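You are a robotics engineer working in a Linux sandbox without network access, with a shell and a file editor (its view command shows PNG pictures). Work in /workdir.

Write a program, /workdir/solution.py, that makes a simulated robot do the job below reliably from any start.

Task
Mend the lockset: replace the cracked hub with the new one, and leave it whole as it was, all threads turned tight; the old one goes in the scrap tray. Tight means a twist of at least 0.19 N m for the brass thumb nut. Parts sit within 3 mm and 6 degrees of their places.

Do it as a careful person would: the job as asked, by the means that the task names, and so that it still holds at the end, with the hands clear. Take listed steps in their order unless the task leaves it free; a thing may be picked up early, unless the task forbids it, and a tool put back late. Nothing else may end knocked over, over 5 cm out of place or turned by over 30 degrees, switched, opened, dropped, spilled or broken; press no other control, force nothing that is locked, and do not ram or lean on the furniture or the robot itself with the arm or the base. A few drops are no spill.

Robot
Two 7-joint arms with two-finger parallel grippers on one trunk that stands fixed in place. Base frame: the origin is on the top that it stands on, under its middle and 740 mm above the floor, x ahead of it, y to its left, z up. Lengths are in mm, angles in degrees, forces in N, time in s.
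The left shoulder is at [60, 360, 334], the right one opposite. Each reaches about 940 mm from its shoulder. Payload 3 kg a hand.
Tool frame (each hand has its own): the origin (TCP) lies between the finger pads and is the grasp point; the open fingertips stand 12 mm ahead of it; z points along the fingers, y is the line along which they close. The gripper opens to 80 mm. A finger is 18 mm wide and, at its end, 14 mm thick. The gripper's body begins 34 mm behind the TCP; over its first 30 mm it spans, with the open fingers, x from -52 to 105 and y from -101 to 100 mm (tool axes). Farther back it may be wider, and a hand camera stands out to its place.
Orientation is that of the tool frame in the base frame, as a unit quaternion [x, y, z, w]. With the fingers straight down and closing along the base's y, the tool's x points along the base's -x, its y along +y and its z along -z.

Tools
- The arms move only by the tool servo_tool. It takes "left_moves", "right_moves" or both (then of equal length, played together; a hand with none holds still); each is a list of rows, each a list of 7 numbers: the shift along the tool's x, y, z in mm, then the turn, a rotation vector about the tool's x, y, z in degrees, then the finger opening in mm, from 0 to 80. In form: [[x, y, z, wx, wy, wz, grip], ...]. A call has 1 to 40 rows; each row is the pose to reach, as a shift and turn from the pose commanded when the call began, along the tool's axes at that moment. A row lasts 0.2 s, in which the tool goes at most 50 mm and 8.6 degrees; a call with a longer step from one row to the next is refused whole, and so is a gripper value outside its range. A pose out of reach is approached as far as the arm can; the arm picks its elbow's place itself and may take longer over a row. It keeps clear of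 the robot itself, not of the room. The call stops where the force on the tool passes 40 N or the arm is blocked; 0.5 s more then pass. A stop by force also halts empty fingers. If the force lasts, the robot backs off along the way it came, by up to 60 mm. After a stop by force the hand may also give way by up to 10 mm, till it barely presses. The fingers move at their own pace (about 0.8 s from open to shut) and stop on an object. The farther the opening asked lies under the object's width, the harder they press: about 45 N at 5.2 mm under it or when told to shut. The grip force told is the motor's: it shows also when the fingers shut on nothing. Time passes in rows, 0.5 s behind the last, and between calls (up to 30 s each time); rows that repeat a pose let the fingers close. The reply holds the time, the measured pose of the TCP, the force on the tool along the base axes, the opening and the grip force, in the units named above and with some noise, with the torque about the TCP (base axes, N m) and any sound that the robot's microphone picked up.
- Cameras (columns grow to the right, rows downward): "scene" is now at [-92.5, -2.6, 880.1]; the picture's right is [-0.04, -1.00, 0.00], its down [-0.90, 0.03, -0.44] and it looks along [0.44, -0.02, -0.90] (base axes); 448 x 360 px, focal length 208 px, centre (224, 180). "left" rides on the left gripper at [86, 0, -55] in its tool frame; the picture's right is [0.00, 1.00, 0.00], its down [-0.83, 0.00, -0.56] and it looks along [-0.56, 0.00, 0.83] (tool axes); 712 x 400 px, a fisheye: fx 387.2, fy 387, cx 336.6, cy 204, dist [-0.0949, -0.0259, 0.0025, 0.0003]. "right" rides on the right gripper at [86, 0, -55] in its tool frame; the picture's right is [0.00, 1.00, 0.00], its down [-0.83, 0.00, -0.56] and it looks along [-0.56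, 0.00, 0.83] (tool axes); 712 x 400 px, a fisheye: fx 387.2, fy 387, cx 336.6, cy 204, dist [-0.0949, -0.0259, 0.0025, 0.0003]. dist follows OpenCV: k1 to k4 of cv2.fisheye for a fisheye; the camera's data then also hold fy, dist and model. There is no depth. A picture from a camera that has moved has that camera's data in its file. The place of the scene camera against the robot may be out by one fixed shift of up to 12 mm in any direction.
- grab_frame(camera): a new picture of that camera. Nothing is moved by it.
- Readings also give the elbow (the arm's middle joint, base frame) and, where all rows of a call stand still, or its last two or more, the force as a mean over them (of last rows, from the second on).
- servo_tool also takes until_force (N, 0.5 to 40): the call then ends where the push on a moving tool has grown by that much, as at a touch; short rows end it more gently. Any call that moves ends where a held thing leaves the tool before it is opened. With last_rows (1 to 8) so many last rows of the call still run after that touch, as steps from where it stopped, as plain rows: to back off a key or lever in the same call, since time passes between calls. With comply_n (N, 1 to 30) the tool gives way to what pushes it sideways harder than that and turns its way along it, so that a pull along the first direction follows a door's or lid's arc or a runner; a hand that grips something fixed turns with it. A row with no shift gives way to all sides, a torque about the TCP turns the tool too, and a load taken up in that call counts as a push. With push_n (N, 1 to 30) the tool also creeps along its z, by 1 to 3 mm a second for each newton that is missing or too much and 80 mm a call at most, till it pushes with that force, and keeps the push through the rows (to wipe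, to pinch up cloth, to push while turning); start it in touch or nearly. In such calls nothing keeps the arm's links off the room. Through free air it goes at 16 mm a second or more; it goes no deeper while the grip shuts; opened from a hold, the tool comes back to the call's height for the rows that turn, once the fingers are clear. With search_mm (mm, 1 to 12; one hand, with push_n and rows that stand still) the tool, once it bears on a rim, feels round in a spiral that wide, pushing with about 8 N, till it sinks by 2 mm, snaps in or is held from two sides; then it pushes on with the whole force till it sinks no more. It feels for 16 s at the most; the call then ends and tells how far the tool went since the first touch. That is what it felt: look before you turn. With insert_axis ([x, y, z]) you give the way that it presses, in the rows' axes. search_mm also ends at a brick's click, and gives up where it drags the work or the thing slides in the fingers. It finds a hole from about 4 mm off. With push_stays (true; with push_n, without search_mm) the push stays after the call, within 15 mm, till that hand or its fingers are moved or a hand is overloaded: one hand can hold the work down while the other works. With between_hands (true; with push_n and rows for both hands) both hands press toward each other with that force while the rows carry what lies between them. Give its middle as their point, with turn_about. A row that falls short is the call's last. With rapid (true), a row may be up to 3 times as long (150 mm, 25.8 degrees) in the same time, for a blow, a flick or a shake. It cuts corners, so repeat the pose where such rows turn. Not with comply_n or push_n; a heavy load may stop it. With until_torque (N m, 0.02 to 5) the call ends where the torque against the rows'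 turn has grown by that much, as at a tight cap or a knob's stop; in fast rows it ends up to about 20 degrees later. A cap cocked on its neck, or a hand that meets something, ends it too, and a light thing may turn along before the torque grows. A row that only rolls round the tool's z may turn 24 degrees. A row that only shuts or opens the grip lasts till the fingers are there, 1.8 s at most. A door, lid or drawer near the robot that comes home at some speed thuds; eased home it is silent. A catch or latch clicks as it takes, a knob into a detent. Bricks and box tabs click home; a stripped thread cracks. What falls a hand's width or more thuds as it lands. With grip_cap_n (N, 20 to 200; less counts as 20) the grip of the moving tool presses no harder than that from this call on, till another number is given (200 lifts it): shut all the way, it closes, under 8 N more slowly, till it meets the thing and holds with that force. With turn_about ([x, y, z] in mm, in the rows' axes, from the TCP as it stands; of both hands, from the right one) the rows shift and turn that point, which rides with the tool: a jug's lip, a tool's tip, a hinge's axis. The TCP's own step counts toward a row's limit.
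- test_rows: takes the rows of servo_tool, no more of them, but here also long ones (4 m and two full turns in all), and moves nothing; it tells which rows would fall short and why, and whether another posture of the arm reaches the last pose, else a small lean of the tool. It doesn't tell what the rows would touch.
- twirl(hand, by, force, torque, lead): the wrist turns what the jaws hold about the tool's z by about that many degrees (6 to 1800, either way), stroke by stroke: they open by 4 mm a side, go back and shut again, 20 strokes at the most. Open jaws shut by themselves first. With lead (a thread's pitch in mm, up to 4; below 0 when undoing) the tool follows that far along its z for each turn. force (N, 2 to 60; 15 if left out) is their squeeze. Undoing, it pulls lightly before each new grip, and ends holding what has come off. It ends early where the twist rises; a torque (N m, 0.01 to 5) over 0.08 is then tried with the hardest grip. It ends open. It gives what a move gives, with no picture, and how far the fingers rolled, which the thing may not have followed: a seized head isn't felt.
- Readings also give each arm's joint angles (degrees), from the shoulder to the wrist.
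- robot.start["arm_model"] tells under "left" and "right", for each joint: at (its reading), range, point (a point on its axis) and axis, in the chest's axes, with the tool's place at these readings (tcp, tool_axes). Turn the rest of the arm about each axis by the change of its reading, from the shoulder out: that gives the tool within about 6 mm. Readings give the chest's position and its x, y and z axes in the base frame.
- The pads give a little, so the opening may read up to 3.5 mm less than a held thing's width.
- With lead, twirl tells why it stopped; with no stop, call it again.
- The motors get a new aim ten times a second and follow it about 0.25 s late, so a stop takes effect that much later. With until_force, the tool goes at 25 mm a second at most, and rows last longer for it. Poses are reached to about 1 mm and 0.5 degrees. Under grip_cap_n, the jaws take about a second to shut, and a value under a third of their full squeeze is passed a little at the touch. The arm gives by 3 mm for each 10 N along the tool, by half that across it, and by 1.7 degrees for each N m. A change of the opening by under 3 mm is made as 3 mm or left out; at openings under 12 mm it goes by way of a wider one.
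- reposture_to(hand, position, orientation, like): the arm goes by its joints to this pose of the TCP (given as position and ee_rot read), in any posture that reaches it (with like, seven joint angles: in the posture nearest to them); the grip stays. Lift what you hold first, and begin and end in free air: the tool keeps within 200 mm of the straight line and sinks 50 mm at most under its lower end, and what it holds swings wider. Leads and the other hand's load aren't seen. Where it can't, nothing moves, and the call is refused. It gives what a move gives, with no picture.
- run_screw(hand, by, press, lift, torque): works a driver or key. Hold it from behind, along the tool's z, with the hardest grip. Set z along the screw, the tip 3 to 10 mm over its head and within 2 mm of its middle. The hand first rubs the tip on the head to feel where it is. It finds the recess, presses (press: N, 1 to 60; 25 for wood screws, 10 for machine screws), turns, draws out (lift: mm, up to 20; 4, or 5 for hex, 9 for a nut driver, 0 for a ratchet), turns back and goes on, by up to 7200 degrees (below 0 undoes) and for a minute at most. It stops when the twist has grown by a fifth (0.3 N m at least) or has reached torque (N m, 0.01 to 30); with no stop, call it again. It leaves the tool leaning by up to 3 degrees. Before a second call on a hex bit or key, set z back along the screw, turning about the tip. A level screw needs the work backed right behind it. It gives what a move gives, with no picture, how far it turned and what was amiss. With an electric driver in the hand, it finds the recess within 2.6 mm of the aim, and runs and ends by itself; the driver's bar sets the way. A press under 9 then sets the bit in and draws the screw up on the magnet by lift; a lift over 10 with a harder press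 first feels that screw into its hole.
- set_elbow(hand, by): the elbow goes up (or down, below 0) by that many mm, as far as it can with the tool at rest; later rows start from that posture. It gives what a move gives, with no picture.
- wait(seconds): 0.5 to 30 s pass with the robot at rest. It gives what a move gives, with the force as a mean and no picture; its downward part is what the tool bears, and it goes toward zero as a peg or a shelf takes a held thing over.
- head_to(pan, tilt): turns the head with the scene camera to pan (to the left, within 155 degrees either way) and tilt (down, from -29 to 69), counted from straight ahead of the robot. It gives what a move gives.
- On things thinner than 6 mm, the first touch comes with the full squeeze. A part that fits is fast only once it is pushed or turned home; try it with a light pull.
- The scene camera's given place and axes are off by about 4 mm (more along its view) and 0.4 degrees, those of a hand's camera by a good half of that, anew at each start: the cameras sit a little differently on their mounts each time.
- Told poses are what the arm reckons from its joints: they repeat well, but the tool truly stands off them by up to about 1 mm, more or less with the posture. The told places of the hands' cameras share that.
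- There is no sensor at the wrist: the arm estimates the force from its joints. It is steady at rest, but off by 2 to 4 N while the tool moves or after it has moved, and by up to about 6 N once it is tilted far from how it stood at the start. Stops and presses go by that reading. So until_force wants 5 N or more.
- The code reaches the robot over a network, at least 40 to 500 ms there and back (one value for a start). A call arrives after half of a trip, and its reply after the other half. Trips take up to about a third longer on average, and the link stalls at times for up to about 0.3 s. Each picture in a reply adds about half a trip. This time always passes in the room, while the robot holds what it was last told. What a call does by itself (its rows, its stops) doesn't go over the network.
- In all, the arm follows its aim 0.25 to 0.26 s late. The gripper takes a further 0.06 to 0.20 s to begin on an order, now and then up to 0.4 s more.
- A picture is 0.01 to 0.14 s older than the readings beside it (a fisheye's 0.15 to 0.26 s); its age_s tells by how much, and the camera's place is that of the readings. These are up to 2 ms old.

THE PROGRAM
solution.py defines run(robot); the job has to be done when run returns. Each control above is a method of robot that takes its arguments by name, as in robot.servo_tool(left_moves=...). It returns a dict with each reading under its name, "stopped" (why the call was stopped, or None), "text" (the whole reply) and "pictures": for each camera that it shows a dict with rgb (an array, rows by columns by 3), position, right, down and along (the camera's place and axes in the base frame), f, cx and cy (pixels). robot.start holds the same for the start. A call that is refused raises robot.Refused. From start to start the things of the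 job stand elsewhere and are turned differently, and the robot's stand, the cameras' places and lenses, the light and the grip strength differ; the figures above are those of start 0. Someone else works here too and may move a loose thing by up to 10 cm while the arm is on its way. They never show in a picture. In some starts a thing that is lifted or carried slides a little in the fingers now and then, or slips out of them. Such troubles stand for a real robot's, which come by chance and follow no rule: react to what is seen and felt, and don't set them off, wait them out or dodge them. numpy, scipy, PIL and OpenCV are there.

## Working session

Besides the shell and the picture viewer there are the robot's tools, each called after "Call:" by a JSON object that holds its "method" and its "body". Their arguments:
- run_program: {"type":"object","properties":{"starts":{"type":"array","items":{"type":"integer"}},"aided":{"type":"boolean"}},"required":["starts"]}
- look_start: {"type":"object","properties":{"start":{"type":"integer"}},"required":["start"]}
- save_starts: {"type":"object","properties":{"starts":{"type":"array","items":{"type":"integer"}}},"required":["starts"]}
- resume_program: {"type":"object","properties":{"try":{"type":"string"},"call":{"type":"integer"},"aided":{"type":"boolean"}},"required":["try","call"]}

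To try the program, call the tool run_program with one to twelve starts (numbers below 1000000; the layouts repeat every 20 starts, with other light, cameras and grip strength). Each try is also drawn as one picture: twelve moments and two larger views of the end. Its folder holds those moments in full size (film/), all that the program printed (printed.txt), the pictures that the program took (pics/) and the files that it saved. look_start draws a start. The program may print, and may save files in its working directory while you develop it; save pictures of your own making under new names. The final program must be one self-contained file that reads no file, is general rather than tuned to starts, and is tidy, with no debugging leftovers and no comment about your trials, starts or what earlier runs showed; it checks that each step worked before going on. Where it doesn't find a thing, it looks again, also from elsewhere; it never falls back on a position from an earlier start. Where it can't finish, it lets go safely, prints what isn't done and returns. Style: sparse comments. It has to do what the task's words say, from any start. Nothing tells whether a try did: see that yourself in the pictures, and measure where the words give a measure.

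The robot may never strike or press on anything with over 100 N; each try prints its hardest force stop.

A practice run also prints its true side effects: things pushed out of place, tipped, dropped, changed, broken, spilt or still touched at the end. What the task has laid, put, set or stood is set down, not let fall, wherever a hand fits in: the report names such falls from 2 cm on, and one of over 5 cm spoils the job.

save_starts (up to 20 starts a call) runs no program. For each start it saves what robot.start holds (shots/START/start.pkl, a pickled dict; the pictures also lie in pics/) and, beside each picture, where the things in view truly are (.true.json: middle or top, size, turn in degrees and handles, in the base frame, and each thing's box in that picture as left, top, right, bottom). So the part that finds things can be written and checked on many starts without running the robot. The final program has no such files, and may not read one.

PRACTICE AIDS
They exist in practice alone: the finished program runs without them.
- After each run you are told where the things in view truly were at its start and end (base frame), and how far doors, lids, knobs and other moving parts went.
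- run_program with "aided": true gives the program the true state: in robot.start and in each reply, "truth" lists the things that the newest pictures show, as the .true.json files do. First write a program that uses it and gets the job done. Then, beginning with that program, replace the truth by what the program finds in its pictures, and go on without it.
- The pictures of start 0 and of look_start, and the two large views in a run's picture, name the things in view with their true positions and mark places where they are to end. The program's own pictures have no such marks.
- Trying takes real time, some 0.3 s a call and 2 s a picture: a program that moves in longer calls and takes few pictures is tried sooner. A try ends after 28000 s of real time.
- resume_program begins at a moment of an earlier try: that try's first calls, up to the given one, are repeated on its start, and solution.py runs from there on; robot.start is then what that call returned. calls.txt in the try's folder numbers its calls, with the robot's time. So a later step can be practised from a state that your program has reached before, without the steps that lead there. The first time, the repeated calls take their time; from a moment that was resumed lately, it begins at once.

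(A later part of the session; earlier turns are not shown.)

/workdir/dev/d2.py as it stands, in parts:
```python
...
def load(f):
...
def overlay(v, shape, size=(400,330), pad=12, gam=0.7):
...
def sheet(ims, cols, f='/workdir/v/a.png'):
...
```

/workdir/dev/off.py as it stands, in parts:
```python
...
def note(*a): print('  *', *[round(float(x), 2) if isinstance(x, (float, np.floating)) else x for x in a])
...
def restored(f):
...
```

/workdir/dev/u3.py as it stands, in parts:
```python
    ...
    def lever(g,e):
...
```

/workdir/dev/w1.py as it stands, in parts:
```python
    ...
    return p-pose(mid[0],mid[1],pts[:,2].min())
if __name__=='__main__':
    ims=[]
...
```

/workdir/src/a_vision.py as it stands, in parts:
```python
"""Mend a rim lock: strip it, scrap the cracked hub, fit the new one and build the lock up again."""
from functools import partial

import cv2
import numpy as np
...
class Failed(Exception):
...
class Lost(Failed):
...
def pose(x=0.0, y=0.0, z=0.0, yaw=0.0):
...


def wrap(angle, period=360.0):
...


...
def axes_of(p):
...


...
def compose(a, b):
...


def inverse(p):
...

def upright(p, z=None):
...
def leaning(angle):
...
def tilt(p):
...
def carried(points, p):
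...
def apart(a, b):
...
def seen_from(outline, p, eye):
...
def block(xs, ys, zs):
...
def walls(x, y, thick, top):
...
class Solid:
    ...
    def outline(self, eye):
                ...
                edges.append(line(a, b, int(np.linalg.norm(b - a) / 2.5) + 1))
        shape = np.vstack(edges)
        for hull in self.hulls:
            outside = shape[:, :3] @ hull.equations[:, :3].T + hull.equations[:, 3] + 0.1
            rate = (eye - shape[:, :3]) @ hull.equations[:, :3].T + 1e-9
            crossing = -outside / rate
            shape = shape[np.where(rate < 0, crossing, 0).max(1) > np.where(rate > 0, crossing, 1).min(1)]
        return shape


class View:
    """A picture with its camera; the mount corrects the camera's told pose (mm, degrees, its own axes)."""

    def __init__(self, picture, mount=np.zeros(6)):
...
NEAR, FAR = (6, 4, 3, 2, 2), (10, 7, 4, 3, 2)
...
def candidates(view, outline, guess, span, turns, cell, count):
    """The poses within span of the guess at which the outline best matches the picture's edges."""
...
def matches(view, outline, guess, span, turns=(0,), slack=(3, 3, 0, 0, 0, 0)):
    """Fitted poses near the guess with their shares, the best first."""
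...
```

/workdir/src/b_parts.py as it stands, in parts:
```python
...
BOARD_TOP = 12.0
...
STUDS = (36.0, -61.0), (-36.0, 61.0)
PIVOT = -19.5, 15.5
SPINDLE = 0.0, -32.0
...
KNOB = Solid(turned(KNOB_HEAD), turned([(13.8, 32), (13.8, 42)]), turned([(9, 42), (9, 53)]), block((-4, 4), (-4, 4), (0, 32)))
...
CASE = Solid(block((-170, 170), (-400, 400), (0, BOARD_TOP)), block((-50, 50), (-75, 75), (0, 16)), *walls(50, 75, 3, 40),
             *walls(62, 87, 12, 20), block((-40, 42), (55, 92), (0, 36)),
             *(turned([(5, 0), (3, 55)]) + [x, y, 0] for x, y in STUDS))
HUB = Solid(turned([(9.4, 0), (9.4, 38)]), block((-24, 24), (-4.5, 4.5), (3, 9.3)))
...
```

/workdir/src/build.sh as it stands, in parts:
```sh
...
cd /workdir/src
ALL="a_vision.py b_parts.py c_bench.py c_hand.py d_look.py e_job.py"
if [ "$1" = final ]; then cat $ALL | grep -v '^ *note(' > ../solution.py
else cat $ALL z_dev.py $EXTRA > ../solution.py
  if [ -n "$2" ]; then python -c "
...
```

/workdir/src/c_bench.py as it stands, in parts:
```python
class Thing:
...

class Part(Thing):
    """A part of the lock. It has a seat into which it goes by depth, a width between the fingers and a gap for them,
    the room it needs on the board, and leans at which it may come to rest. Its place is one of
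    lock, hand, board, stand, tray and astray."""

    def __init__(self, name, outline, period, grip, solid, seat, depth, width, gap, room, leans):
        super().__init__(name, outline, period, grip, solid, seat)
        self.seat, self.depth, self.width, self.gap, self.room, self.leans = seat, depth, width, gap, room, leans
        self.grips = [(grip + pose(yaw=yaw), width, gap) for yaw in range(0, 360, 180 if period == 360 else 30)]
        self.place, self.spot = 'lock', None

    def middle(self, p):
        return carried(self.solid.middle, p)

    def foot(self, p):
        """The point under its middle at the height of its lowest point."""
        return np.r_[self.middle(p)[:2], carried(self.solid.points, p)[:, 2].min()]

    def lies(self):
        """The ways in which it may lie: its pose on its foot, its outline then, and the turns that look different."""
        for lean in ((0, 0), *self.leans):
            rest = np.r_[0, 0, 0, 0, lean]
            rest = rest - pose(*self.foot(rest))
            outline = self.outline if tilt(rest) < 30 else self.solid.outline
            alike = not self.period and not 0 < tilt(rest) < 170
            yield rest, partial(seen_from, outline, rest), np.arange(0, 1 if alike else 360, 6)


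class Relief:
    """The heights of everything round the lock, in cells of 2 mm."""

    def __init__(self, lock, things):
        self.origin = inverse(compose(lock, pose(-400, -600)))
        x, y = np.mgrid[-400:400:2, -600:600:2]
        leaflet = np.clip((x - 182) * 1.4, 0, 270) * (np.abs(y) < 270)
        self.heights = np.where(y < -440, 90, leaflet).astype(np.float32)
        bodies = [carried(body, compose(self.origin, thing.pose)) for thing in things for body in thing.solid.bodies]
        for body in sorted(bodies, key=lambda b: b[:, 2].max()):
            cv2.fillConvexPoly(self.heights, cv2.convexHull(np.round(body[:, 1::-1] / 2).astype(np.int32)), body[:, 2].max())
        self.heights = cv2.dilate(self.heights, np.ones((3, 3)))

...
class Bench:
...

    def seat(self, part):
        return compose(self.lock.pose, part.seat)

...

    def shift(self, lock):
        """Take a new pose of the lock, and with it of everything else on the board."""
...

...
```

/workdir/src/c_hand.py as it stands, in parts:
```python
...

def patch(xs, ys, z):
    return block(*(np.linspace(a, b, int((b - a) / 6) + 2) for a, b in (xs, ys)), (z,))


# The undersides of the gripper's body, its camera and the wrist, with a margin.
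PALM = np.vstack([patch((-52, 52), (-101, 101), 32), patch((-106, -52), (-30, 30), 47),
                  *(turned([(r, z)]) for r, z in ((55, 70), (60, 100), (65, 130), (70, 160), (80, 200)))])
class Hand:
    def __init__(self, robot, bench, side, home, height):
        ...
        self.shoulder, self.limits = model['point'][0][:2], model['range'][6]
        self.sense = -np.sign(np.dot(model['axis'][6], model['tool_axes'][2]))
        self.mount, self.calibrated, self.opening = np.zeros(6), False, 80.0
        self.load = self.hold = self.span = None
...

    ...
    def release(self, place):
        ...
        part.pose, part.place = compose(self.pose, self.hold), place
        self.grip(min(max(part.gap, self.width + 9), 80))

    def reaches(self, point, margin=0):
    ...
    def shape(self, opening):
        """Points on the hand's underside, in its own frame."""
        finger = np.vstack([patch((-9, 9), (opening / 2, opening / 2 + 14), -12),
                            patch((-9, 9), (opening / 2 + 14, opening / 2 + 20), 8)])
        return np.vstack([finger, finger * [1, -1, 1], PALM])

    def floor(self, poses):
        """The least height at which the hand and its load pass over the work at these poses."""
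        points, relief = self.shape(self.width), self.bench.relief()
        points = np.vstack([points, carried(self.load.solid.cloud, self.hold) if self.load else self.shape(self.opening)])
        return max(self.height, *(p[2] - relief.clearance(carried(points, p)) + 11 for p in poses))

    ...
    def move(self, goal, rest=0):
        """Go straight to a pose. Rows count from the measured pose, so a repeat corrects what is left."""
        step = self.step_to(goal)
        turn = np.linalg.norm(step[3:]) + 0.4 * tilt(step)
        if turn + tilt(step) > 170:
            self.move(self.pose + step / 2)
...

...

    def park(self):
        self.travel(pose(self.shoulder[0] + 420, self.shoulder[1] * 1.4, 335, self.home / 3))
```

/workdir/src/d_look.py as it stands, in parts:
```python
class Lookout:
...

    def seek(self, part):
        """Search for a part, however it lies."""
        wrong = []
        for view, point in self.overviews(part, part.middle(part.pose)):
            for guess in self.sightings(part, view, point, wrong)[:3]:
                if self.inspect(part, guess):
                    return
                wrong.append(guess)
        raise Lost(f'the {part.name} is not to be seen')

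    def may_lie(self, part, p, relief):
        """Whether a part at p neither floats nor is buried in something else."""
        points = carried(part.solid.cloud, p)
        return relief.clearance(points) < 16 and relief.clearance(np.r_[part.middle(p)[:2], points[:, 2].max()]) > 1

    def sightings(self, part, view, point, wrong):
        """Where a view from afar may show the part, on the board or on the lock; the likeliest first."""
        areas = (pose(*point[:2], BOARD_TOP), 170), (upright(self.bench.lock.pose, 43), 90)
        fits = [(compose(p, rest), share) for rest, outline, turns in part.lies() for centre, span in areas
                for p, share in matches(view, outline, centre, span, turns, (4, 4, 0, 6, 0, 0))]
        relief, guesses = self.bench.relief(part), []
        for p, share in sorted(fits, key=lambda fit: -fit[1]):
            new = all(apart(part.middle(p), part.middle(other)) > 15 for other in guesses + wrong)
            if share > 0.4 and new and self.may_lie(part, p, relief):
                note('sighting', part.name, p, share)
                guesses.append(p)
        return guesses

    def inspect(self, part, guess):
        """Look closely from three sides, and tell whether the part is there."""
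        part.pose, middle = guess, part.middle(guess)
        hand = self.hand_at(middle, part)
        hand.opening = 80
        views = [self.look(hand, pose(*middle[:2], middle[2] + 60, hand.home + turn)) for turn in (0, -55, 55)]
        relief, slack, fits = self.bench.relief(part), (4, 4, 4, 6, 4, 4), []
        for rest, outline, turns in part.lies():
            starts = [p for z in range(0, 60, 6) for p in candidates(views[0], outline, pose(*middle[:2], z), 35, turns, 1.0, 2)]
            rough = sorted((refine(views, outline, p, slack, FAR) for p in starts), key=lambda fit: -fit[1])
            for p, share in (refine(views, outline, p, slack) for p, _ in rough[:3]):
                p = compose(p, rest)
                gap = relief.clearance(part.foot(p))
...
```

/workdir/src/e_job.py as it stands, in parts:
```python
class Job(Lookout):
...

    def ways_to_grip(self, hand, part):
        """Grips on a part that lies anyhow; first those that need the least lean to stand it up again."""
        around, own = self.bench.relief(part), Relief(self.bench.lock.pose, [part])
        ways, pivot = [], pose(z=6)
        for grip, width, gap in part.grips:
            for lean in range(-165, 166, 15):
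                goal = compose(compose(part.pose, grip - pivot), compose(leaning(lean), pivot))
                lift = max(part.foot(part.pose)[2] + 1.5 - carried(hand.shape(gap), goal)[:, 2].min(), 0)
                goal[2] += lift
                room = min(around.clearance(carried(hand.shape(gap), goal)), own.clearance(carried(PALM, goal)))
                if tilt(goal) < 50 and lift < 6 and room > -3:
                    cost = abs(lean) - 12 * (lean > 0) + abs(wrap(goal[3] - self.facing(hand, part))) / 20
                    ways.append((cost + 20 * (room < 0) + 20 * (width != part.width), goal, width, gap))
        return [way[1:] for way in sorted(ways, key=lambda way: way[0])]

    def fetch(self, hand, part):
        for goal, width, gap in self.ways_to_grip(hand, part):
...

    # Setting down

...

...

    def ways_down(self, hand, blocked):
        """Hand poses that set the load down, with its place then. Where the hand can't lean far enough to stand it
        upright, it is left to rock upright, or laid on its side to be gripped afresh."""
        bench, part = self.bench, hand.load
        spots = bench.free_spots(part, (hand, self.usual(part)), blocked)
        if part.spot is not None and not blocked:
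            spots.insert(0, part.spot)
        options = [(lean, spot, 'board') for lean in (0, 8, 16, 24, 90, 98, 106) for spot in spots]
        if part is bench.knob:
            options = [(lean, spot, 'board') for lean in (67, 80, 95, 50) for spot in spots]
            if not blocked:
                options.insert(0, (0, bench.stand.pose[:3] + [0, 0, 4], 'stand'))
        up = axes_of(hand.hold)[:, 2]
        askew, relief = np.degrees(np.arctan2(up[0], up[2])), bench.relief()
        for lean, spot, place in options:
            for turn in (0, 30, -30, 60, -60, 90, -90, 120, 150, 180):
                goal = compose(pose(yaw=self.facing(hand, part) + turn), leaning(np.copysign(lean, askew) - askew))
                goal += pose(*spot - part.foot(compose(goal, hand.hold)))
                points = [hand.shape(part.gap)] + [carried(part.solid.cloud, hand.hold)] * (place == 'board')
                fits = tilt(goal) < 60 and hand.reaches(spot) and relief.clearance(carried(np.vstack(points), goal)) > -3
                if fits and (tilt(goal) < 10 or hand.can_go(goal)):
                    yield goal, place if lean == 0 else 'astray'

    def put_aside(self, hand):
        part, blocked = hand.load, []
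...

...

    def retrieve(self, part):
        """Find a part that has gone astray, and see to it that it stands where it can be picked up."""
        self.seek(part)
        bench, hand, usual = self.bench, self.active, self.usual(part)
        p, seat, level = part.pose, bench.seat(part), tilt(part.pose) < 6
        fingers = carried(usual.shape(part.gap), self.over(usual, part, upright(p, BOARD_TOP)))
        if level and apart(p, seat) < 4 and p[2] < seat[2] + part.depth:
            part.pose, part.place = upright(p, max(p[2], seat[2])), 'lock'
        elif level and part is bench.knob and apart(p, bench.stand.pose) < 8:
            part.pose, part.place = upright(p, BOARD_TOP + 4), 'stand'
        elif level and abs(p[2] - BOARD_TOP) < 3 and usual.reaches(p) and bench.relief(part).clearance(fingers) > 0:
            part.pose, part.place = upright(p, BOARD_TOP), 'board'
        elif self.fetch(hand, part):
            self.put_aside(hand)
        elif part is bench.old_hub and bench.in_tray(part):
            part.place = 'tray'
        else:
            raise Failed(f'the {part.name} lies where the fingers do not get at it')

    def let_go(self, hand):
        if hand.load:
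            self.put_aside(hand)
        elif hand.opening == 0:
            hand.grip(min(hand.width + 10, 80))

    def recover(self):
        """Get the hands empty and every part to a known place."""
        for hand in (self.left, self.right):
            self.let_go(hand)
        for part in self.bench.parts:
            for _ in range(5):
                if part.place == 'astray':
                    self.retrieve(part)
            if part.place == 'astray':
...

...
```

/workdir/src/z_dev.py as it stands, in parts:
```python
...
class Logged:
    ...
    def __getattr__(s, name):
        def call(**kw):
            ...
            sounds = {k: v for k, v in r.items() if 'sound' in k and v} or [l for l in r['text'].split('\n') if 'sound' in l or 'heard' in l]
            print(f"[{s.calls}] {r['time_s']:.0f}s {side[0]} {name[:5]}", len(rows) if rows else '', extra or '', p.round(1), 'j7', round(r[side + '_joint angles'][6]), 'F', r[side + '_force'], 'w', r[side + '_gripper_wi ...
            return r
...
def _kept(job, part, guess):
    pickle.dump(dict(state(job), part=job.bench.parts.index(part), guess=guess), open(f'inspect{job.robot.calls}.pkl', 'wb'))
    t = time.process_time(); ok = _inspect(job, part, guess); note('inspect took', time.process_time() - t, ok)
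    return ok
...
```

```bash
cd /workdir; ls runs/015_start13/pics | head -8; ls runs/015_start13/pics/*.png | wc -l; grep -c PIC runs/015_start13/printed.txt; ls runs/015_start1[0-3]/*.pkl | tr '\n' ' '; grep -v "servo\|calib" runs/015_start13/printed.txt | sed -n 14,45p | cut -c1-170
```

```text
000_left.json
000_left.png
000_right.json
000_right.png
000_scene.json
000_scene.png
002_scene.json
002_scene.png
42
39
runs/015_start10/inspect34.pkl runs/015_start10/inspect40.pkl runs/015_start10/inspect48.pkl runs/015_start10/inspect56.pkl runs/015_start10/inspect66.pkl runs/015_start10/inspect74.pkl runs/015_start10/inspect84.pkl runs/015_start10/state0.pkl runs/015_start10/state1.pkl runs/015_start11/inspect139.pkl runs/015_start11/inspect170.pkl runs/015_start11/inspect203.pkl runs/015_start11/inspect209.pkl runs/015_start11/inspect215.pkl runs/015_start11/inspect223.pkl runs/015_start11/inspect229.pkl runs/015_start11/inspect235.pkl runs/015_start11/inspect243.pkl runs/015_start11/inspect249.pkl runs/015_start11/inspect255.pkl runs/015_start11/inspect263.pkl runs/015_start11/inspect269.pkl runs/015_start11/inspect275.pkl runs/015_start11/inspect285.pkl runs/015_start11/inspect292.pkl runs/015_start11/inspect298.pkl runs/015_start11/inspect306.pkl runs/015_start11/inspect312.pkl runs/015_start11/inspect318.pkl runs/015_start11/inspect32.pkl runs/015_start11/inspect326.pkl runs/015_start11/inspect332.pkl runs/015_start11/inspect338.pkl runs/015_start11/inspect348.pkl runs/015_start11/inspect354.pkl runs/015_start11/inspect67.pkl runs/015_start11/inspect99.pkl runs/015_start11/state0.pkl runs/015_start11/state1.pkl runs/015_start11/state2.pkl runs/015_start11/state3.pkl runs/015_start11/state4.pkl runs/015_start12/inspect105.pkl runs/015_start12/inspect119.pkl runs/015_start12/inspect127.pkl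 runs/015_start12/inspect135.pkl runs/015_start12/inspect143.pkl runs/015_start12/inspect151.pkl runs/015_start12/inspect33.pkl runs/015_start12/inspect69.pkl runs/015_start12/inspect91.pkl runs/015_start12/state0.pkl runs/015_start12/state1.pkl runs/015_start12/state2.pkl runs/015_start12/state3.pkl runs/015_start13/inspect111.pkl runs/015_start13/inspect143.pkl runs/015_start13/inspect173.pkl runs/015_start13/inspect32.pkl runs/015_start13/inspect53.pkl runs/015_start13/state0.pkl runs/015_start13/state1.pkl runs/015_start13/state2.pkl runs/015_start13/state3.pkl runs/015_start13/state4.pkl [18] PIC left hub [217, 26, 31] 102 0; cover [325, 170, 49] -90 0; rose [325, 138, 49] -90 0; knob [325, 138, 64] -90 0; nut [289, 231, 50] -90 0; nut [361, 109, 50] -90 
  * measure knob [323.89 138.5   23.5    0.02   0.     0.  ] [0.14 0.08 0.   0.   0.   0.  ] 0.7
  * down [424.06 470.27  84.7    0.02   0.     0.  ] stand
!!! DROPPING knob [370.5  291.5  134.8    0.    -0.11  -0.34] 0.0
Trying again: the knob slipped out of the fingers.
[32] PIC left hub [217, 26, 31] 102 0; cover [325, 170, 49] -90 0; rose [325, 138, 49] -90 0; knob [372, 290, 53] -90 0; nut [289, 231, 50] -90 0; nut [361, 109, 50] -90 
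  * sighting knob [370.36 289.97  12.     0.02  -0.     0.  ] 0.99
  * sighting knob [ 369.85  107.93   46.68 -123.14  -36.63  -56.1 ] 0.42
[34] PIC left hub [217, 26, 31] 102 0; cover [325, 170, 49] -90 0; rose [325, 138, 49] -90 0; knob [372, 290, 53] -90 0; nut [289, 231, 50] -90 0; nut [361, 109, 50] -90 
[36] PIC left hub [217, 26, 31] 102 0; cover [325, 170, 49] -90 0; rose [325, 138, 49] -90 0; knob [372, 290, 53] -90 0; nut [289, 231, 50] -90 0; hub [325, 138, 35] -90 
[38] PIC left cover [325, 170, 49] -90 0; rose [325, 138, 49] -90 0; knob [372, 290, 53] -90 0; nut [289, 231, 50] -90 0; nut [361, 109, 50] -90 0; hub [325, 138, 35] -90
  *   lie [368.91 290.45  12.03   0.26   0.18   1.28] 0.82 -0.07
  *   lie [368.9  290.45  12.03   0.28   0.18   1.28] 0.83 -0.08
  *   lie [368.96 290.33  12.02  -3.02   0.08   1.25] 0.81 -0.07
  *   lie [429.34 293.97  44.46 -88.15   3.59 -58.01] 0.19 28.97
  *   lie [ 428.96  273.48   34.97 -107.53  -20.92  -55.87] 0.22 19.34
  *   lie [433.13 293.77  45.72 -86.98   2.79 -65.87] 0.21 30.03
  * inspect knob [368.9  290.45  12.03   0.28   0.18   1.28] [369.81 290.32  52.62]
  * inspect took 12.36 True
=== STEP 2 survey [] after call 38
[41] PIC right hub [217, 26, 31] 102 0; cover [325, 170, 49] -90 0; rose [325, 138, 49] -90 0; knob [372, 290, 53] -90 0; nut [289, 231, 50] -90 0; nut [361, 109, 50] -90
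[43] PIC right hub [217, 26, 31] 102 0; cover [325, 170, 49] -90 0; rose [325, 138, 49] -90 0; knob [372, 290, 53] -90 0; nut [289, 231, 50] -90 0; nut [361, 109, 50] -90
[45] PIC right hub [217, 26, 31] 102 0; cover [325, 170, 49] -90 0; rose [325, 138, 49] -90 0; knob [372, 290, 53] -90 0; nut [289, 231, 50] -90 0; nut [361, 109, 50] -90
[47] PIC right hub [217, 26, 31] 102 0; cover [325, 170, 49] -90 0; rose [325, 138, 49] -90 0; knob [372, 290, 53] -90 0; nut [289, 231, 50] -90 0; nut [361, 109, 50] -90
[49] PIC right hub [217, 26, 31] 102 0; cover [325, 170, 49] -90 0; rose [325, 138, 49] -90 0; knob [372, 290, 53] -90 0; nut [289, 231, 50] -90 0; nut [361, 109, 50] -90
  * mount [325.97 170.3    0.    -0.05  -0.     0.    -1.42  -0.13   3.31   0.11   0.04   0.17] [325.97 170.31   0.    -0.07   0.03   0.01  -1.51  -0.11   3.29   0.11   0
[51] PIC right hub [217, 26, 31] 102 0; cover [325, 170, 49] -90 0; rose [325, 138, 49] -90 0; knob [372, 290, 53] -90 0; nut [289, 231, 50] -90 0; nut [361, 109, 50] -90
  * tray [ 407.82 -144.08   16.    -90.      0.      0.  ]
[53] PIC right hub [217, 26, 31] 102 0; cover [325, 170, 49] -90 0; rose [325, 138, 49] -90 0; knob [372, 290, 53] -90 0; nut [289, 231, 50] -90 0; nut [361, 109, 50] -90
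  * sighting new hub [218.2   26.52  12.    12.1   -0.     0.  ] 0.97
  * sighting new hub [345.43 187.18  52.32 -87.99   3.15 -89.94] 0.63
  * sighting new hub [352.29 123.85  52.32 -86.3    5.81 -89.81] 0.42
```

```bash
cd /workdir; ls runs/015_start13/pics/*.png | sed -n 12,20p | xargs -n1 basename | tr '\n' ' '; cat > dev/r1.py <<'E'
exec(open('/workdir/dev/off.py').read())
def pics(run):
    calls=[int(m) for m in re.findall(r'^\[(\d+)\] PIC', open(R+run+'/printed.txt').read(), re.M)]
    files=[f for f in sorted(glob.glob(R+run+'/pics/*.png')) if '/000_' not in f]
    return dict(zip(calls,files))
def truths(run):
    return {int(m[0]):m[1] for m in re.findall(r'^\[(\d+)\] PIC \w+ (.*)', open(R+run+'/printed.txt').read(), re.M)}
def raw(f,size=(475,267)):
    im=np.array(Image.open(f).convert('RGB'))[::-1,::-1]
    return cv2.resize((255*(im/255.)**0.75).astype(np.uint8),size,interpolation=cv2.INTER_AREA)
E
python - <<'E'
exec(open('/workdir/dev/r1.py').read())
a=pics('015_start13'); b=pics('015_start10')
sheet([raw(a[32]),raw(a[36]),raw(b[34]),raw(b[38])],2)
print(truths('015_start10')[34])
E
```

```text
022_left.png 039_left.png 041_left.png 044_left.png 046_left.png 050_right.png 053_right.png 055_right.png 057_right.png hub [360, -150, 31] -32 0; cover [325, 70, 49] -90 0; rose [325, 38, 49] -90 0; knob [391, 245, 53] 68 180; nut [289, 131, 50] -90 0; nut [361, 9, 50] -90 0; hub [325, 38, 35] -90 0; tray [405, -245, 23] -90 0
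```

View /workdir/v/a.png

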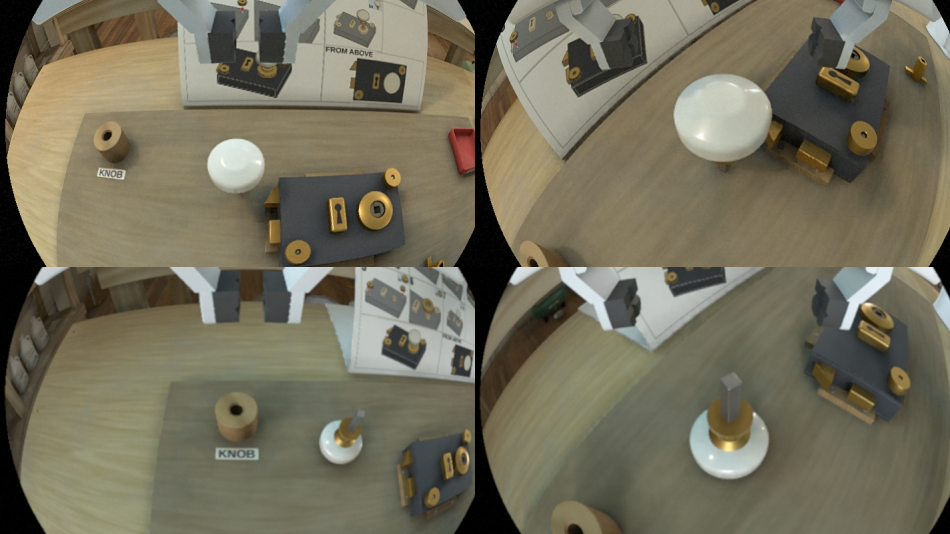

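```bash
cd /workdir/src; cp -r ../src ../src_v2; python - <<'E'
import re
def sub(f, a, b, n=1):
    s=open(f).read(); assert s.count(a)>=1, (f,a); open(f,'w').write(s.replace(a,b) if n==0 else s.replace(a,b,n))
sub('a_vision.py','from functools import partial\n','from functools import partial\nfrom itertools import product\n')
sub('a_vision.py','''        shape = np.vstack(edges)
        for hull in self.hulls:
            outside = shape[:, :3] @ hull.equations[:, :3].T + hull.equations[:, 3] + 0.1
            rate = (eye - shape[:, :3]) @ hull.equations[:, :3].T + 1e-9
            crossing = -outside / rate
            shape = shape[np.where(rate < 0, crossing, 0).max(1) > np.where(rate > 0, crossing, 1).min(1)]
        return shape
''','''        shape = np.vstack(edges)
        return shape[~self.hides(shape[:, :3], eye, 0.1)]

    def hides(self, points, eye, margin):
        hidden = np.zeros(len(points), bool)
        for hull in self.hulls:
            outside = points @ hull.equations[:, :3].T + hull.equations[:, 3] + margin
            rate = (eye - points) @ hull.equations[:, :3].T + 1e-9
            crossing = -outside / rate
            hidden |= np.where(rate < 0, crossing, 0).max(1) <= np.where(rate > 0, crossing, 1).min(1)
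        return hidden
''')
sub('b_parts.py','''             *walls(62, 87, 12, 20), block((-40, 42), (55, 92), (0, 36)),
''','''             block((-65, -50), (-40, 40), (0, 20)), block((50, 65), (-40, 40), (0, 20)),
             block((-30, 30), (-90, -75), (0, 20)), block((-40, 42), (55, 92), (0, 36)),
''')
s=open('c_bench.py').read()
a=s.index('class Part(Thing):'); b=s.index('    def seat(self, part):')
s=s[:a]+'''class Part(Thing):
    """A part of the lock. It has a seat into which it goes by depth, a width between the fingers and a gap for them,
    the room it needs on the board, leans at which it may come to lie, and the lean from which it still rocks upright.
    Its place is one of lock, hand, board, stand, tray and astray."""

    def __init__(self, name, outline, period, grip, solid, seat, depth, width, gap, room, leans, rocks):
        super().__init__(name, outline, period, grip, solid, seat)
        self.seat, self.depth, self.width, self.gap, self.room, self.leans = seat, depth, width, gap, room, leans
        self.grips = [(grip + pose(yaw=yaw), width, gap) for yaw in range(0, 360, 180 if period == 360 else 15)]
        self.landings = (*np.linspace(0, rocks, 4), 90, 98, 106)
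        self.place, self.spot = 'lock', None

    def middle(self, p):
        return carried(self.solid.middle, p)

    def foot(self, p):
        """The point under its middle at the height of its lowest point."""
        return np.r_[self.middle(p)[:2], carried(self.solid.points, p)[:, 2].min()]

    def lies(self):
        """The ways in which it may lie: its pose on its foot, its outline then, and the turns that look different."""
        for lean in ((0, 0), *self.leans):
            rest = np.r_[0, 0, 0, 0, lean]
            rest = rest - pose(*self.foot(rest))
            outline = self.outline if tilt(rest) < 25 else self.solid.outline
            alike = not self.period and not 0 < tilt(rest) < 170
            yield rest, partial(seen_from, outline, rest), np.arange(0, 1 if alike else 360, 10 if self.solid is NUT else 6)


class Relief:
    """The heights of everything round the lock, in cells of a millimetre."""

    def __init__(self, lock, things):
        self.origin = inverse(compose(lock, pose(-400, -600)))
        x, y = np.ogrid[-400:400, -600:600]
        leaflet = np.clip((x - 182) * 1.4, 0, 270) * (np.abs(y) < 270)
        self.heights = np.where(y < -440, 90, leaflet).astype(np.float32)
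        for thing in things:
            for hull in thing.solid.hulls:
                self.add(hull, compose(self.origin, thing.pose))
        self.heights = cv2.dilate(self.heights, np.ones((3, 3)))

    def cells(self, points):
        return tuple(np.clip(np.round(points[..., :2]).astype(int), 0, np.array(self.heights.shape) - 1).T)

    def add(self, hull, p):
        x, y, across, along = cv2.boundingRect(np.float32(carried(hull.points, p)[:, :2]))
        points = np.mgrid[x:x + across, y:y + along].reshape(2, -1).T
        normals = hull.equations[:, :3] @ axes_of(p).T + [0, 0, 1e-9]
        z = p[2] - (normals[:, :2] @ (points - p[:2]).T + hull.equations[:, 3:]) / normals[:, 2:]
        top, bottom = z[normals[:, 2] > 0].min(0), z[normals[:, 2] < 0].max(0)
        cells = self.cells(points)
        self.heights[cells] = np.maximum(self.heights[cells], np.where(top >= bottom, top, 0))

    def clearance(self, points):
        return np.min(points[..., 2] - self.heights[self.cells(carried(points, self.origin))])


class Bench:
    """What is on the work board, and where it was last seen."""

    def __init__(self):
        anyhow = [(lean, 0) for lean in (30, 60, 90, 120, 150, 179)]
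        self.lock = Thing('lock', whole_lock_outline, 360, pose(0, -15, 125, 90), CASE, pose())
        self.stand = Thing('stand', stand_outline, solid=STAND)
        self.tray = Thing('tray', solid=TRAY)
        self.knob = Part('knob', knob_outline, 0, pose(z=68.5), KNOB, seat=pose(*SPINDLE, 23.5), depth=30.5,
                         width=53, gap=76, room=(60, 60), leans=[(45, 0), (67, 0), (90, 0), (179, 0)], rocks=0)
        self.knob.symmetry, self.knob.landings = 90, (67, 80, 95, 105, 50)
        self.knob.grips += [(pose(z=42, yaw=yaw), 27.3, 42) for yaw in range(0, 360, 15)]
        self.rose = Part('rose', rose_outline, 0, pose(z=14, yaw=90), ROSE, seat=pose(*SPINDLE, 43), depth=11,
                         width=45.2, gap=58, room=(48, 30), leans=anyhow, rocks=66)
        self.nuts = [Part('nut', nut_outline, 0, pose(z=14.5, yaw=90), NUT, seat=pose(*stud, 43), depth=7,
                          width=23.9, gap=33, room=(36, 24), leans=anyhow, rocks=33) for stud in STUDS]
        self.cover = Part('cover', cover_outline, 360, pose(0, 17, 17, 180), COVER, seat=pose(z=40), depth=15,
                          width=17.8, gap=32, room=(58, 83), leans=[(0, 16), (0, -16), (12, 0), (-12, 0)], rocks=21)
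        self.lever = Part('lever', lever_outline, 360, pose(0, -13, 15, 90), LEVER, seat=pose(*PIVOT, 26), depth=12.5,
                          width=13.3, gap=22, room=(30, 44), leans=[(0, 90), (22, 0), (-22, 0)], rocks=33)
        self.lever.grips += [(pose(0, -25.5, 12, yaw), 65, 78) for yaw in (0, 180)]
        self.old_hub, self.new_hub = (Part(name, hub_outline, 180, pose(z=36, yaw=90), HUB, seat=pose(*SPINDLE, 16), depth=9,
                                           width=18.5, gap=32, room=(45, 45), leans=anyhow, rocks=21)
                                      for name in ('cracked hub', 'new hub'))
        self.new_hub.pose, self.new_hub.place = None, 'board'
        self.parts = [self.cover, self.lever, self.rose, *self.nuts, self.old_hub, self.new_hub, self.knob]

'''+s[b:]
s=s.replace('''    def shift(self, lock):''','''    def shown(self, part, p, eye):
        """How much of a part at p would be in view, and not in or behind something else."""
        others, middle = self.known(part), part.middle(p)
        if any(other.solid is part.solid and np.linalg.norm(other.middle(other.pose) - middle) < 12 for other in others):
            return 0
        points = np.vstack([eye, middle + 0.75 * (carried(part.solid.cloud[::5], p) - middle)])
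        local = [carried(points, inverse(other.pose)) for other in others]
        return 1 - np.any([other.solid.hides(q[1:], q[0], 1.5) for other, q in zip(others, local)], 0).mean()

    def shift(self, lock):''')
open('c_bench.py','w').write(s)

sub('c_hand.py','''def patch(xs, ys, z):
    return block(*(np.linspace(a, b, int((b - a) / 6) + 2) for a, b in (xs, ys)), (z,))
''','''def patch(xs, ys, z, step=6):
    return block(*(np.linspace(a, b, int((b - a) / step) + 2) for a, b in (xs, ys)), (z,))
''')
sub('c_hand.py','''        self.grip(min(max(part.gap, self.width + 9), 80))
''','''        self.let_go()

    def let_go(self):
        self.grip(min(self.width + self.play_room, 80))
        self.rise(self.floor([self.pose]))
''')
sub('c_hand.py','''    def park(self):
        self.travel(pose(self.shoulder[0] + 420, self.shoulder[1] * 1.4, 335, self.home / 3))
''','''    def park(self):
        self.travel(self.rest)

    def unwind(self):
        """Park the empty hand with the arm in its natural posture."""
        self.rise(300)
        turn = Rotation.from_matrix(axes_of(self.rest) * FLIP).as_quat()
        self.read(self.robot.reposture_to(hand=self.side, position=self.rest[:3].tolist(), orientation=turn.tolist(),
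                                          like=[0, 0, 0, 110, 0, 70, -45]))
''')
E
grep -n "let_go\|release" *.py
```

```text
c_hand.py:50:    def release(self, place):
c_hand.py:53:        self.let_go()
c_hand.py:55:    def let_go(self):
c_hand.py:163:            self.release('astray')
e_job.py:46:            hand.release('astray')
e_job.py:150:                hand.release(place)
e_job.py:203:            hand.release('tray')
e_job.py:225:        hand.release('lock')
e_job.py:268:    def let_go(self, hand):
e_job.py:277:            self.let_go(hand)
e_job.py:297:            for action in (self.let_go, Hand.unload, Hand.park):
```

```bash
cd /workdir/src; python - <<'E'
def sub(f, a, b, n=1):
    s=open(f).read(); assert s.count(a)>=1, (f,a); open(f,'w').write(s.replace(a,b) if n==0 else s.replace(a,b,n))
sub('c_hand.py','''        self.let_go()

    def let_go(self):
        self.grip(min(self.width + self.play_room, 80))
''','''        self.let_go(part.gap)

    def let_go(self, gap=0):
        self.grip(min(max(gap, self.width + 9), 80))
''')
sub('c_hand.py','''        self.sense = ''','''        self.rest = pose(self.shoulder[0] + 420, self.shoulder[1] * 1.4, 335, home / 3)
        self.sense = ''')
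sub('c_hand.py','''        finger = np.vstack([patch((-9, 9), (opening / 2, opening / 2 + 14), -12),
                            patch((-9, 9), (opening / 2 + 14, opening / 2 + 20), 8)])
        return np.vstack([finger, finger * [1, -1, 1], PALM])
''','''        finger = FINGER + [0, opening / 2, 0]
        return np.vstack([finger, finger * [1, -1, 1], PALM])
''')
sub('c_hand.py','''# The undersides of the gripper's body, its camera and the wrist, with a margin.
''','''# The undersides of a finger, and with a margin those of the gripper's body, its camera and the wrist.
FINGER = np.vstack([patch((-9, 9), (0, 14), -12, 4), patch((-9, 9), (14, 20), 8), block((-9, 9), (0, 7, 14), (-6, 0, 8, 16, 24))])
''')
sub('c_hand.py','''    def floor(self, poses):
        """The least height at which the hand and its load pass over the work at these poses."""
        points, relief = self.shape(self.width), self.bench.relief()
        points = np.vstack([points, carried(self.load.solid.cloud, self.hold) if self.load else self.shape(self.opening)])
''','''    def can_lean(self, p):
        wrist = carried(np.array([0, 0, 230]), p)
        return tilt(p) < 62 and self.reaches(p) and self.reaches(wrist, -30) and wrist[0] > 170

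    def floor(self, poses):
        """The least height at which the hand and its load pass over the work at these poses."""
        points, relief = self.shape(self.width), self.bench.relief()
        points = np.vstack([points, carried(self.load.solid.cloud, self.hold) if self.load else self.shape(self.opening)])
''')

s=open('d_look.py').read()
a=s.index('    def seek(self, part):')
s=s[:a]+'''    def seek(self, part):
        """Search for a part, however it lies."""
        guesses, best = [], (None, 0.5)
        for view, point in self.overviews(part, part.middle(part.pose)):
            for guess in self.sightings(part, view, point, guesses)[:3]:
                guesses.append(guess)
                best = max(best, *self.inspect(part, guess), best, key=lambda fit: fit[1])
                if best[1] > 0.63:
                    return best[0]
        if best[0] is None:
            raise Lost(f'the {part.name} is not to be seen')
        return best[0]

    def may_lie(self, part, p, views, relief):
        floating = relief.clearance(carried(part.solid.cloud, p)) > 16
        return not floating and any(self.bench.shown(part, p, view.eye) > 0.5 for view in views)

    def sightings(self, part, view, point, wrong):
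        """Where a view from afar may show the part, on the board or on the lock; the likeliest first."""
        areas = (pose(*point[:2], BOARD_TOP), 190), (upright(self.bench.lock.pose, 43), 90)
        fits = [(compose(p, rest), share) for rest, outline, turns in part.lies() for centre, span in areas
                for p, share in matches(view, outline, centre, span, turns, (4, 4, 0, 6, 0, 0))]
        relief, guesses = self.bench.relief(part), []
        for p, share in sorted(fits, key=lambda fit: -fit[1]):
            new = all(apart(part.middle(p), part.middle(other)) > 15 for other in guesses + wrong)
            if share > 0.4 and new and self.may_lie(part, p, [view], relief):
                note('sighting', part.name, p, share)
                guesses.append(p)
        return guesses

    def inspect(self, part, guess):
        """Look closely from three sides, and return the poses in which the part may lie there, with their merits."""
        part.pose, middle = guess, part.middle(guess)
        hand = self.hand_at(middle, part)
        hand.opening = 80
        views = [self.look(hand, pose(*middle[:2], middle[2] + 60, hand.home + turn)) for turn in (0, -55, 55)]
        clearest = max(views, key=lambda view: round(self.bench.shown(part, guess, view.eye), 1))
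        relief, slack, fits = self.bench.relief(part), (4, 4, 4, 6, 4, 4), []
        for rest, outline, turns in part.lies():
            starts = [p for z in range(0, 60, 6) for p in candidates(clearest, outline, pose(*middle[:2], z), 35, turns, 1.0, 2)]
            rough = sorted((refine(views, outline, p, slack, FAR) for p in starts), key=lambda fit: -fit[1])
            for p, share in (refine(views, outline, p, slack) for p, _ in rough[:3]):
                p = compose(p, rest)
                gap = relief.clearance(carried(part.solid.cloud, p))
                note('  lie', p, share, gap)
                if self.may_lie(part, p, views, relief):
                    fits.append((p, share - 0.03 * min(abs(gap), 4)))
        note('inspect', part.name, *max(fits, key=lambda fit: fit[1], default=()))
        return fits
'''
open('d_look.py','w').write(s)

s=open('e_job.py').read()
a=s.index('    def ways_to_grip('); b=s.index('    def fetch(')
s=s[:a]+'''    def ways_to_grip(self, hand, part):
        """Grips on a part that lies anyhow; first those that need the least lean to stand it up again."""
        relief, ways = self.bench.relief(), []
        for (grip, width, gap), lean, aside in product(part.grips, range(-165, 181, 15), (0, -4, 4)):
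            centre = compose(part.pose, grip - pose(z=6))
            goal = compose(compose(centre, leaning(lean)), pose(aside, 0, 6))
            for opening in (gap, width + 6) if tilt(goal) < 52 and hand.can_lean(goal) else ():
                lift = max(1 - relief.clearance(carried(hand.shape(opening), goal)), 0)
                x, _, z = carried(centre[:3], inverse(goal + pose(z=lift)))
                if abs(x) < 6.5 and z > -10.5:
                    cost = abs(lean) - 12 * (lean > 0) + abs(wrap(goal[3] - self.facing(hand, part))) / 20
                    cost += 3 * lift + abs(aside) / 2 + 10 * (opening < gap) + 20 * (width != part.width)
                    ways.append((cost, goal + pose(z=lift), width, opening))
        return [way[1:] for way in sorted(ways, key=lambda way: way[0])]

'''+s[b:]
a=s.index('    def ways_down('); b=s.index('    def put_aside(')
s=s[:a]+'''    def ways_down(self, hand, blocked):
        """Hand poses that set the load down, with its place then. Where the hand can't lean far enough to stand it
        upright, it is left to rock upright, or laid down to be gripped afresh."""
        bench, part = self.bench, hand.load
        spots = bench.free_spots(part, (hand, self.usual(part)), blocked)
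        if part.spot is not None and not blocked:
            spots.insert(0, part.spot)
        up = axes_of(hand.hold)[:, 2]
        askew, relief = np.degrees(np.arctan2(up[0], up[2])), bench.relief()
        options = [(lean, spot, 'board') for lean in (*part.landings, abs(askew)) for spot in spots[:4]]
        if part is bench.knob and not blocked:
            options.insert(0, (0, bench.stand.pose[:3] + [0, 0, 4], 'stand'))
        for (lean, spot, place), turn in product(options, (0, 30, -30, 60, -60, 90, -90, 120, 150, 180, 210, 240)):
            goal = compose(pose(yaw=self.facing(hand, part) + turn), leaning(np.copysign(lean, askew) - askew))
            goal += pose(*spot - part.foot(compose(goal, hand.hold)))
            points = [hand.shape(part.gap)] + [carried(part.solid.cloud, hand.hold)] * (place == 'board')
            if hand.can_lean(goal) and relief.clearance(carried(np.vstack(points), goal)) > -3:
                if tilt(goal) + tilt(hand.pose) < 10 or hand.can_go(goal):
                    yield goal, place if lean == 0 else 'astray'

'''+s[b:]
a=s.index('    def retrieve('); b=s.index('    def recover(')
s=s[:a]+'''    def retrieve(self, part):
        """Find a part that has gone astray, and see to it that it stands where it can be picked up."""
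        bench, usual = self.bench, self.usual(part)
        p = part.pose = self.seek(part)
        seat, level = bench.seat(part), tilt(p) < 6
        fingers = carried(usual.shape(part.gap), self.over(usual, part, upright(p, BOARD_TOP)))
        stands = level and abs(p[2] - BOARD_TOP) < 3 and usual.reaches(p) and bench.relief(part).clearance(fingers) > 0
        if level and apart(p, seat) < 4 and p[2] < seat[2] + part.depth:
            part.pose, part.place = upright(p, max(p[2], seat[2])), 'lock'
        elif level and part is bench.knob and 14.5 < p[2] < 20:
            bench.stand.pose = upright(p, BOARD_TOP)
            part.pose, part.place = upright(p, BOARD_TOP + 4), 'stand'
        elif stands and part is not bench.knob:
            part.pose, part.place = upright(p, BOARD_TOP), 'board'
        elif part is bench.old_hub and bench.in_tray(part):
            part.place = 'tray'
        else:
            if part is bench.knob:
                bench.stand.pose = self.find(usual, bench.stand, bench.stand.pose)
            hand = self.hand_at(part.middle(p), part)
            if not self.fetch(hand, part):
                raise Failed(f'the {part.name} lies where the fingers do not get at it')
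            self.put_aside(hand)

    def let_go(self, hand):
        if hand.load:
            self.put_aside(hand)
        elif hand.opening == 0:
            hand.let_go()
        if tilt(hand.pose) > 12:
            hand.unwind()

'''+s[b:]
open('e_job.py','w').write(s)
E
sed -n '/def recover/,/def carry_out/p' e_job.py
```

```text
    def recover(self):
        """Get the hands empty and every part to a known place."""
        for hand in (self.left, self.right):
            self.let_go(hand)
        for part in self.bench.parts:
            for _ in range(5):
                if part.place == 'astray':
                    self.retrieve(part)
            if part.place == 'astray':
                raise Failed(f'the {part.name} does not stay upright')

    def carry_out(self, step, *parts):
```

```bash
cd /workdir/src; python - <<'E'
def sub(f, a, b, n=1):
    s=open(f).read(); assert s.count(a)>=1, (f,a); open(f,'w').write(s.replace(a,b) if n==0 else s.replace(a,b,n))
sub('d_look.py','''                gap = relief.clearance(carried(part.solid.cloud, p))
''','''                gap = max(relief.clearance(carried(part.solid.cloud, p)), -relief.clearance(part.foot(p)), 0)
''')
sub('d_look.py','share - 0.03 * min(abs(gap), 4)','share - 0.025 * min(gap, 4)')
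sub('d_look.py','best = max(best, *self.inspect(part, guess), best, key=lambda fit: fit[1])','best = max([best, *self.inspect(part, guess)], key=lambda fit: fit[1])')
sub('e_job.py','''        elif part is bench.old_hub and bench.in_tray(part):
            part.place = 'tray'
        else:
            if part is bench.knob:
                bench.stand.pose = self.find(usual, bench.stand, bench.stand.pose)
            hand = self.hand_at(part.middle(p), part)
            if not self.fetch(hand, part):
                raise Failed(f'the {part.name} lies where the fingers do not get at it')
            self.put_aside(hand)
''','''        elif self.fetch(part):
            self.clear(self.active)
        elif part is bench.old_hub and bench.in_tray(part):
            part.place = 'tray'
        else:
            raise Failed(f'the {part.name} lies where the fingers do not get at it')
''')
sub('e_job.py','''    def let_go(self, hand):''','''    def clear(self, hand):''')
sub('e_job.py','''        if tilt(hand.pose) > 12:
            hand.unwind()''','''        if hand.twisted:
            hand.unwind()''')
sub('e_job.py','            self.let_go(hand)\n','            self.clear(hand)\n')
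sub('e_job.py','(self.let_go, Hand.unload, Hand.park)','(self.clear, Hand.unload, Hand.park)')
s=open('e_job.py').read()
a=s.index('    def fetch('); b=s.index('    # Setting down')
s=s[:a]+'''    def fetch(self, part):
        """Pick up a part that lies anyhow, with a grip that has not failed on it yet."""
        bench, usual = self.bench, self.usual(part)
        if part is bench.knob:
            bench.stand.pose = self.find(usual, bench.stand, bench.stand.pose)
        for hand in (usual, self.other(usual)):
            for goal, width, gap in self.ways_to_grip(hand, part)[:60]:
                untried = all(np.abs(wrap(goal - other)).max() > 5 for other in self.tried)
                if untried and self.use(hand).can_go(goal):
                    note('fetch', hand.side, goal, width, gap)
                    self.tried.append(goal)
                    hand.take(part, self.close_on(hand, part, goal, width, gap))
                    self.tried.clear()
                    self.draw_out(hand)
                    return True
        return False

'''+s[b:]
open('e_job.py','w').write(s)
sub('c_hand.py','''        self.mount, self.calibrated, self.opening = np.zeros(6), False, 80.0''','''        self.mount, self.calibrated, self.twisted, self.opening = np.zeros(6), False, False, 80.0''')
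sub('c_hand.py','''        step = self.step_to(goal)
        turn = np.linalg.norm''','''        step = self.step_to(goal)
        self.twisted |= tilt(goal) > 12
        turn = np.linalg.norm''')
sub('c_hand.py','''                                          like=[0, 0, 0, 110, 0, 70, -45]))
''','''                                          like=[0, 0, 0, 110, 0, 70, -45]))
        self.twisted = False
''')
sub('z_dev.py',"'j7', round(r[side + '_joint angles'][6])","'j', [round(v) for v in r[side + '_joint angles']]")
sub('z_dev.py',"time.process_time() - t, ok)","time.process_time() - t)")
E
cat > ../dev/r2.py <<'E'
exec(open('/workdir/dev/r1.py').read())
_note=note
def note(*a):
    if a[0]!='  lie' or VERB: _note(*a)
VERB=False
def replay(run, call, verbose=False):
    global VERB; VERB=verbose
    job,s=restored(f'{R}{run}/inspect{call}.pkl'); P=pics(run); calls=[c for c in P if c>call]
    part=job.bench.parts[s['part']]; used=[]
    def look(hand, vp):
        c=calls.pop(0); p=load(P[c]); side=P[c].split('_')[-1][:-4]; used.append(View(p, getattr(job,side).mount)); return used[-1]
    job.look=look; job.use=lambda h:h
    t=time.time(); fits=job.inspect(part,s['guess']); print('   took',round(time.time()-t), [x for x in truths(run)[call].split('; ') if x.split()[0] in part.name])
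    return job,part,fits,used
if __name__=='__main__':
  ims=[]
  for a in sys.argv[1:]:
    run,call=a.split(':'); job,part,fits,views=replay(run,int(call))
    if fits:
        p,m=max(fits,key=lambda f:f[1]); part.pose=p
        ims.append(overlay(views[0],seen_from(part.solid.outline,p,views[0].eye),(300,240)))
        if m>0.5:
            hand=job.usual(part); t=time.time(); ways=job.ways_to_grip(hand,part); print('   ways',len(ways),ways[:1],round(time.time()-t,1))
  if ims: sheet(ims,4)
E
cd ..; python dev/r2.py 015_start10:34 015_start11:139 015_start11:99 015_start11:203 015_start12:69 015_start13:111 015_start13:32 015_start11:32 015_start13:53 2>&1 | cut -c1-220
```

```text
  * inspect knob [ 389.5   245.13   93.71   87.39 -155.25  -90.65] 0.61
   took 26 ['knob [391, 245, 53] 68 180']
   ways 840 [(array([388.12, 249.27,  61.97, -71.81, -42.56, -13.93]), 27.3, 42)] 1.6
  * inspect nut [375.41 201.93  37.47  -4.4  115.43  -7.19] 0.18
   took 17 ['nut [339, 231, 50] -90 0', 'nut [409, 119, 55] 107 53']
  * inspect nut [410.44 108.32  43.15   0.01   0.71   0.04] 0.85
   took 19 ['nut [339, 231, 50] -90 0', 'nut [411, 109, 50] -90 0']
   ways 928 [(array([410.46, 108.15,  57.65,  90.01,   0.71,   0.04]), 23.9, 33)] 1.3
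  * inspect nut [378.63  69.1   40.76   6.01  30.72   1.97] 0.27
   took 15 ['nut [284, 89, 50] -55 4', 'nut [581, 104, 19] 6 0']
  * inspect new hub [296.94 -12.35  12.47 -80.98   0.16   0.4 ] 0.8
   took 25 ['hub [297, -13, 31] 9 0', 'hub [375, 87, 35] -90 0']
   ways 702 [(array([297.19, -12.46,  48.47,  84.02,   0.16,   0.4 ]), 18.5, 32)] 1.2
  * inspect nut [ 431.55   62.8    25.77  157.1  -174.3    36.61] 0.79
   took 19 ['nut [289, 231, 50] -90 0', 'nut [431, 63, 19] 71 180']
   ways 231 [(array([431.69,  63.28,  29.17,  74.14,  30.72,  -8.58]), 23.9, 33)] 1.3
  * inspect knob [368.9  290.45  12.03   0.28   0.18   1.28] 0.83
   took 39 ['knob [372, 290, 53] -90 0']
   ways 806 [(array([370.44, 290.23,  80.51,   0.28,   0.18,   1.28]), 53, 76)] 1.8
  * inspect knob [451.49 402.87  14.3    3.15  69.21   0.45] 0.51
   took 35 ['knob [451, 364, 29] -90 69']
   ways 160 [(array([451.75, 340.65,  41.13, -87.72,  39.24,  -1.25]), 53, 76)] 1.7
  * inspect new hub [ 217.92   26.03   12.08 -167.84   -0.05    0.22] 0.82
   took 25 ['hub [217, 26, 31] 102 0', 'hub [325, 138, 35] -90 0']
   ways 598 [(array([218.06,  26.07,  48.08,  87.16,  -0.05,   0.22]), 18.5, 32)] 1.2
```

```bash
cd /workdir; cat > dev/r3.py <<'E'
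__name__='x'
exec(open('/workdir/dev/r2.py').read())
ims=[]
for a in sys.argv[1:]:
    run,call=a.split(':'); job,part,fits,views=replay(run,int(call),True)
    p,m=max(fits,key=lambda f:f[1])
    ims+=[overlay(v,seen_from(part.solid.outline,p,v.eye),(380,330)) for v in views]
sheet(ims,3)
E
python dev/r3.py 015_start10:34 015_start11:32 | awk '$NF!="" && (/inspect|took/ || $(NF-1)>0.4)' | cut -c1-150
```

```text
  *   lie [ 389.39  245.24   93.66   38.84 -178.82  -19.7 ] 0.62 0.43
  *   lie [ 389.28  245.32   93.66 -129.95  -39.1   175.58] 0.6 0.43
  *   lie [ 389.5   245.13   93.71   87.39 -155.25  -90.65] 0.62 0.45
  * inspect knob [ 389.5   245.13   93.71   87.39 -155.25  -90.65] 0.61
   took 38 ['knob [391, 245, 53] 68 180']
  *   lie [451.79 403.01  13.33   2.2   68.98   0.35] 0.52 2.53
  *   lie [451.78 403.01  13.35   2.23  69.     0.37] 0.52 2.51
  *   lie [451.76 403.02  13.32   2.02  68.98   0.42] 0.52 2.52
  *   lie [451.49 402.87  14.3    3.15  69.21   0.45] 0.55 1.62
  * inspect knob [451.49 402.87  14.3    3.15  69.21   0.45] 0.51
   took 37 ['knob [451, 364, 29] -90 69']
```

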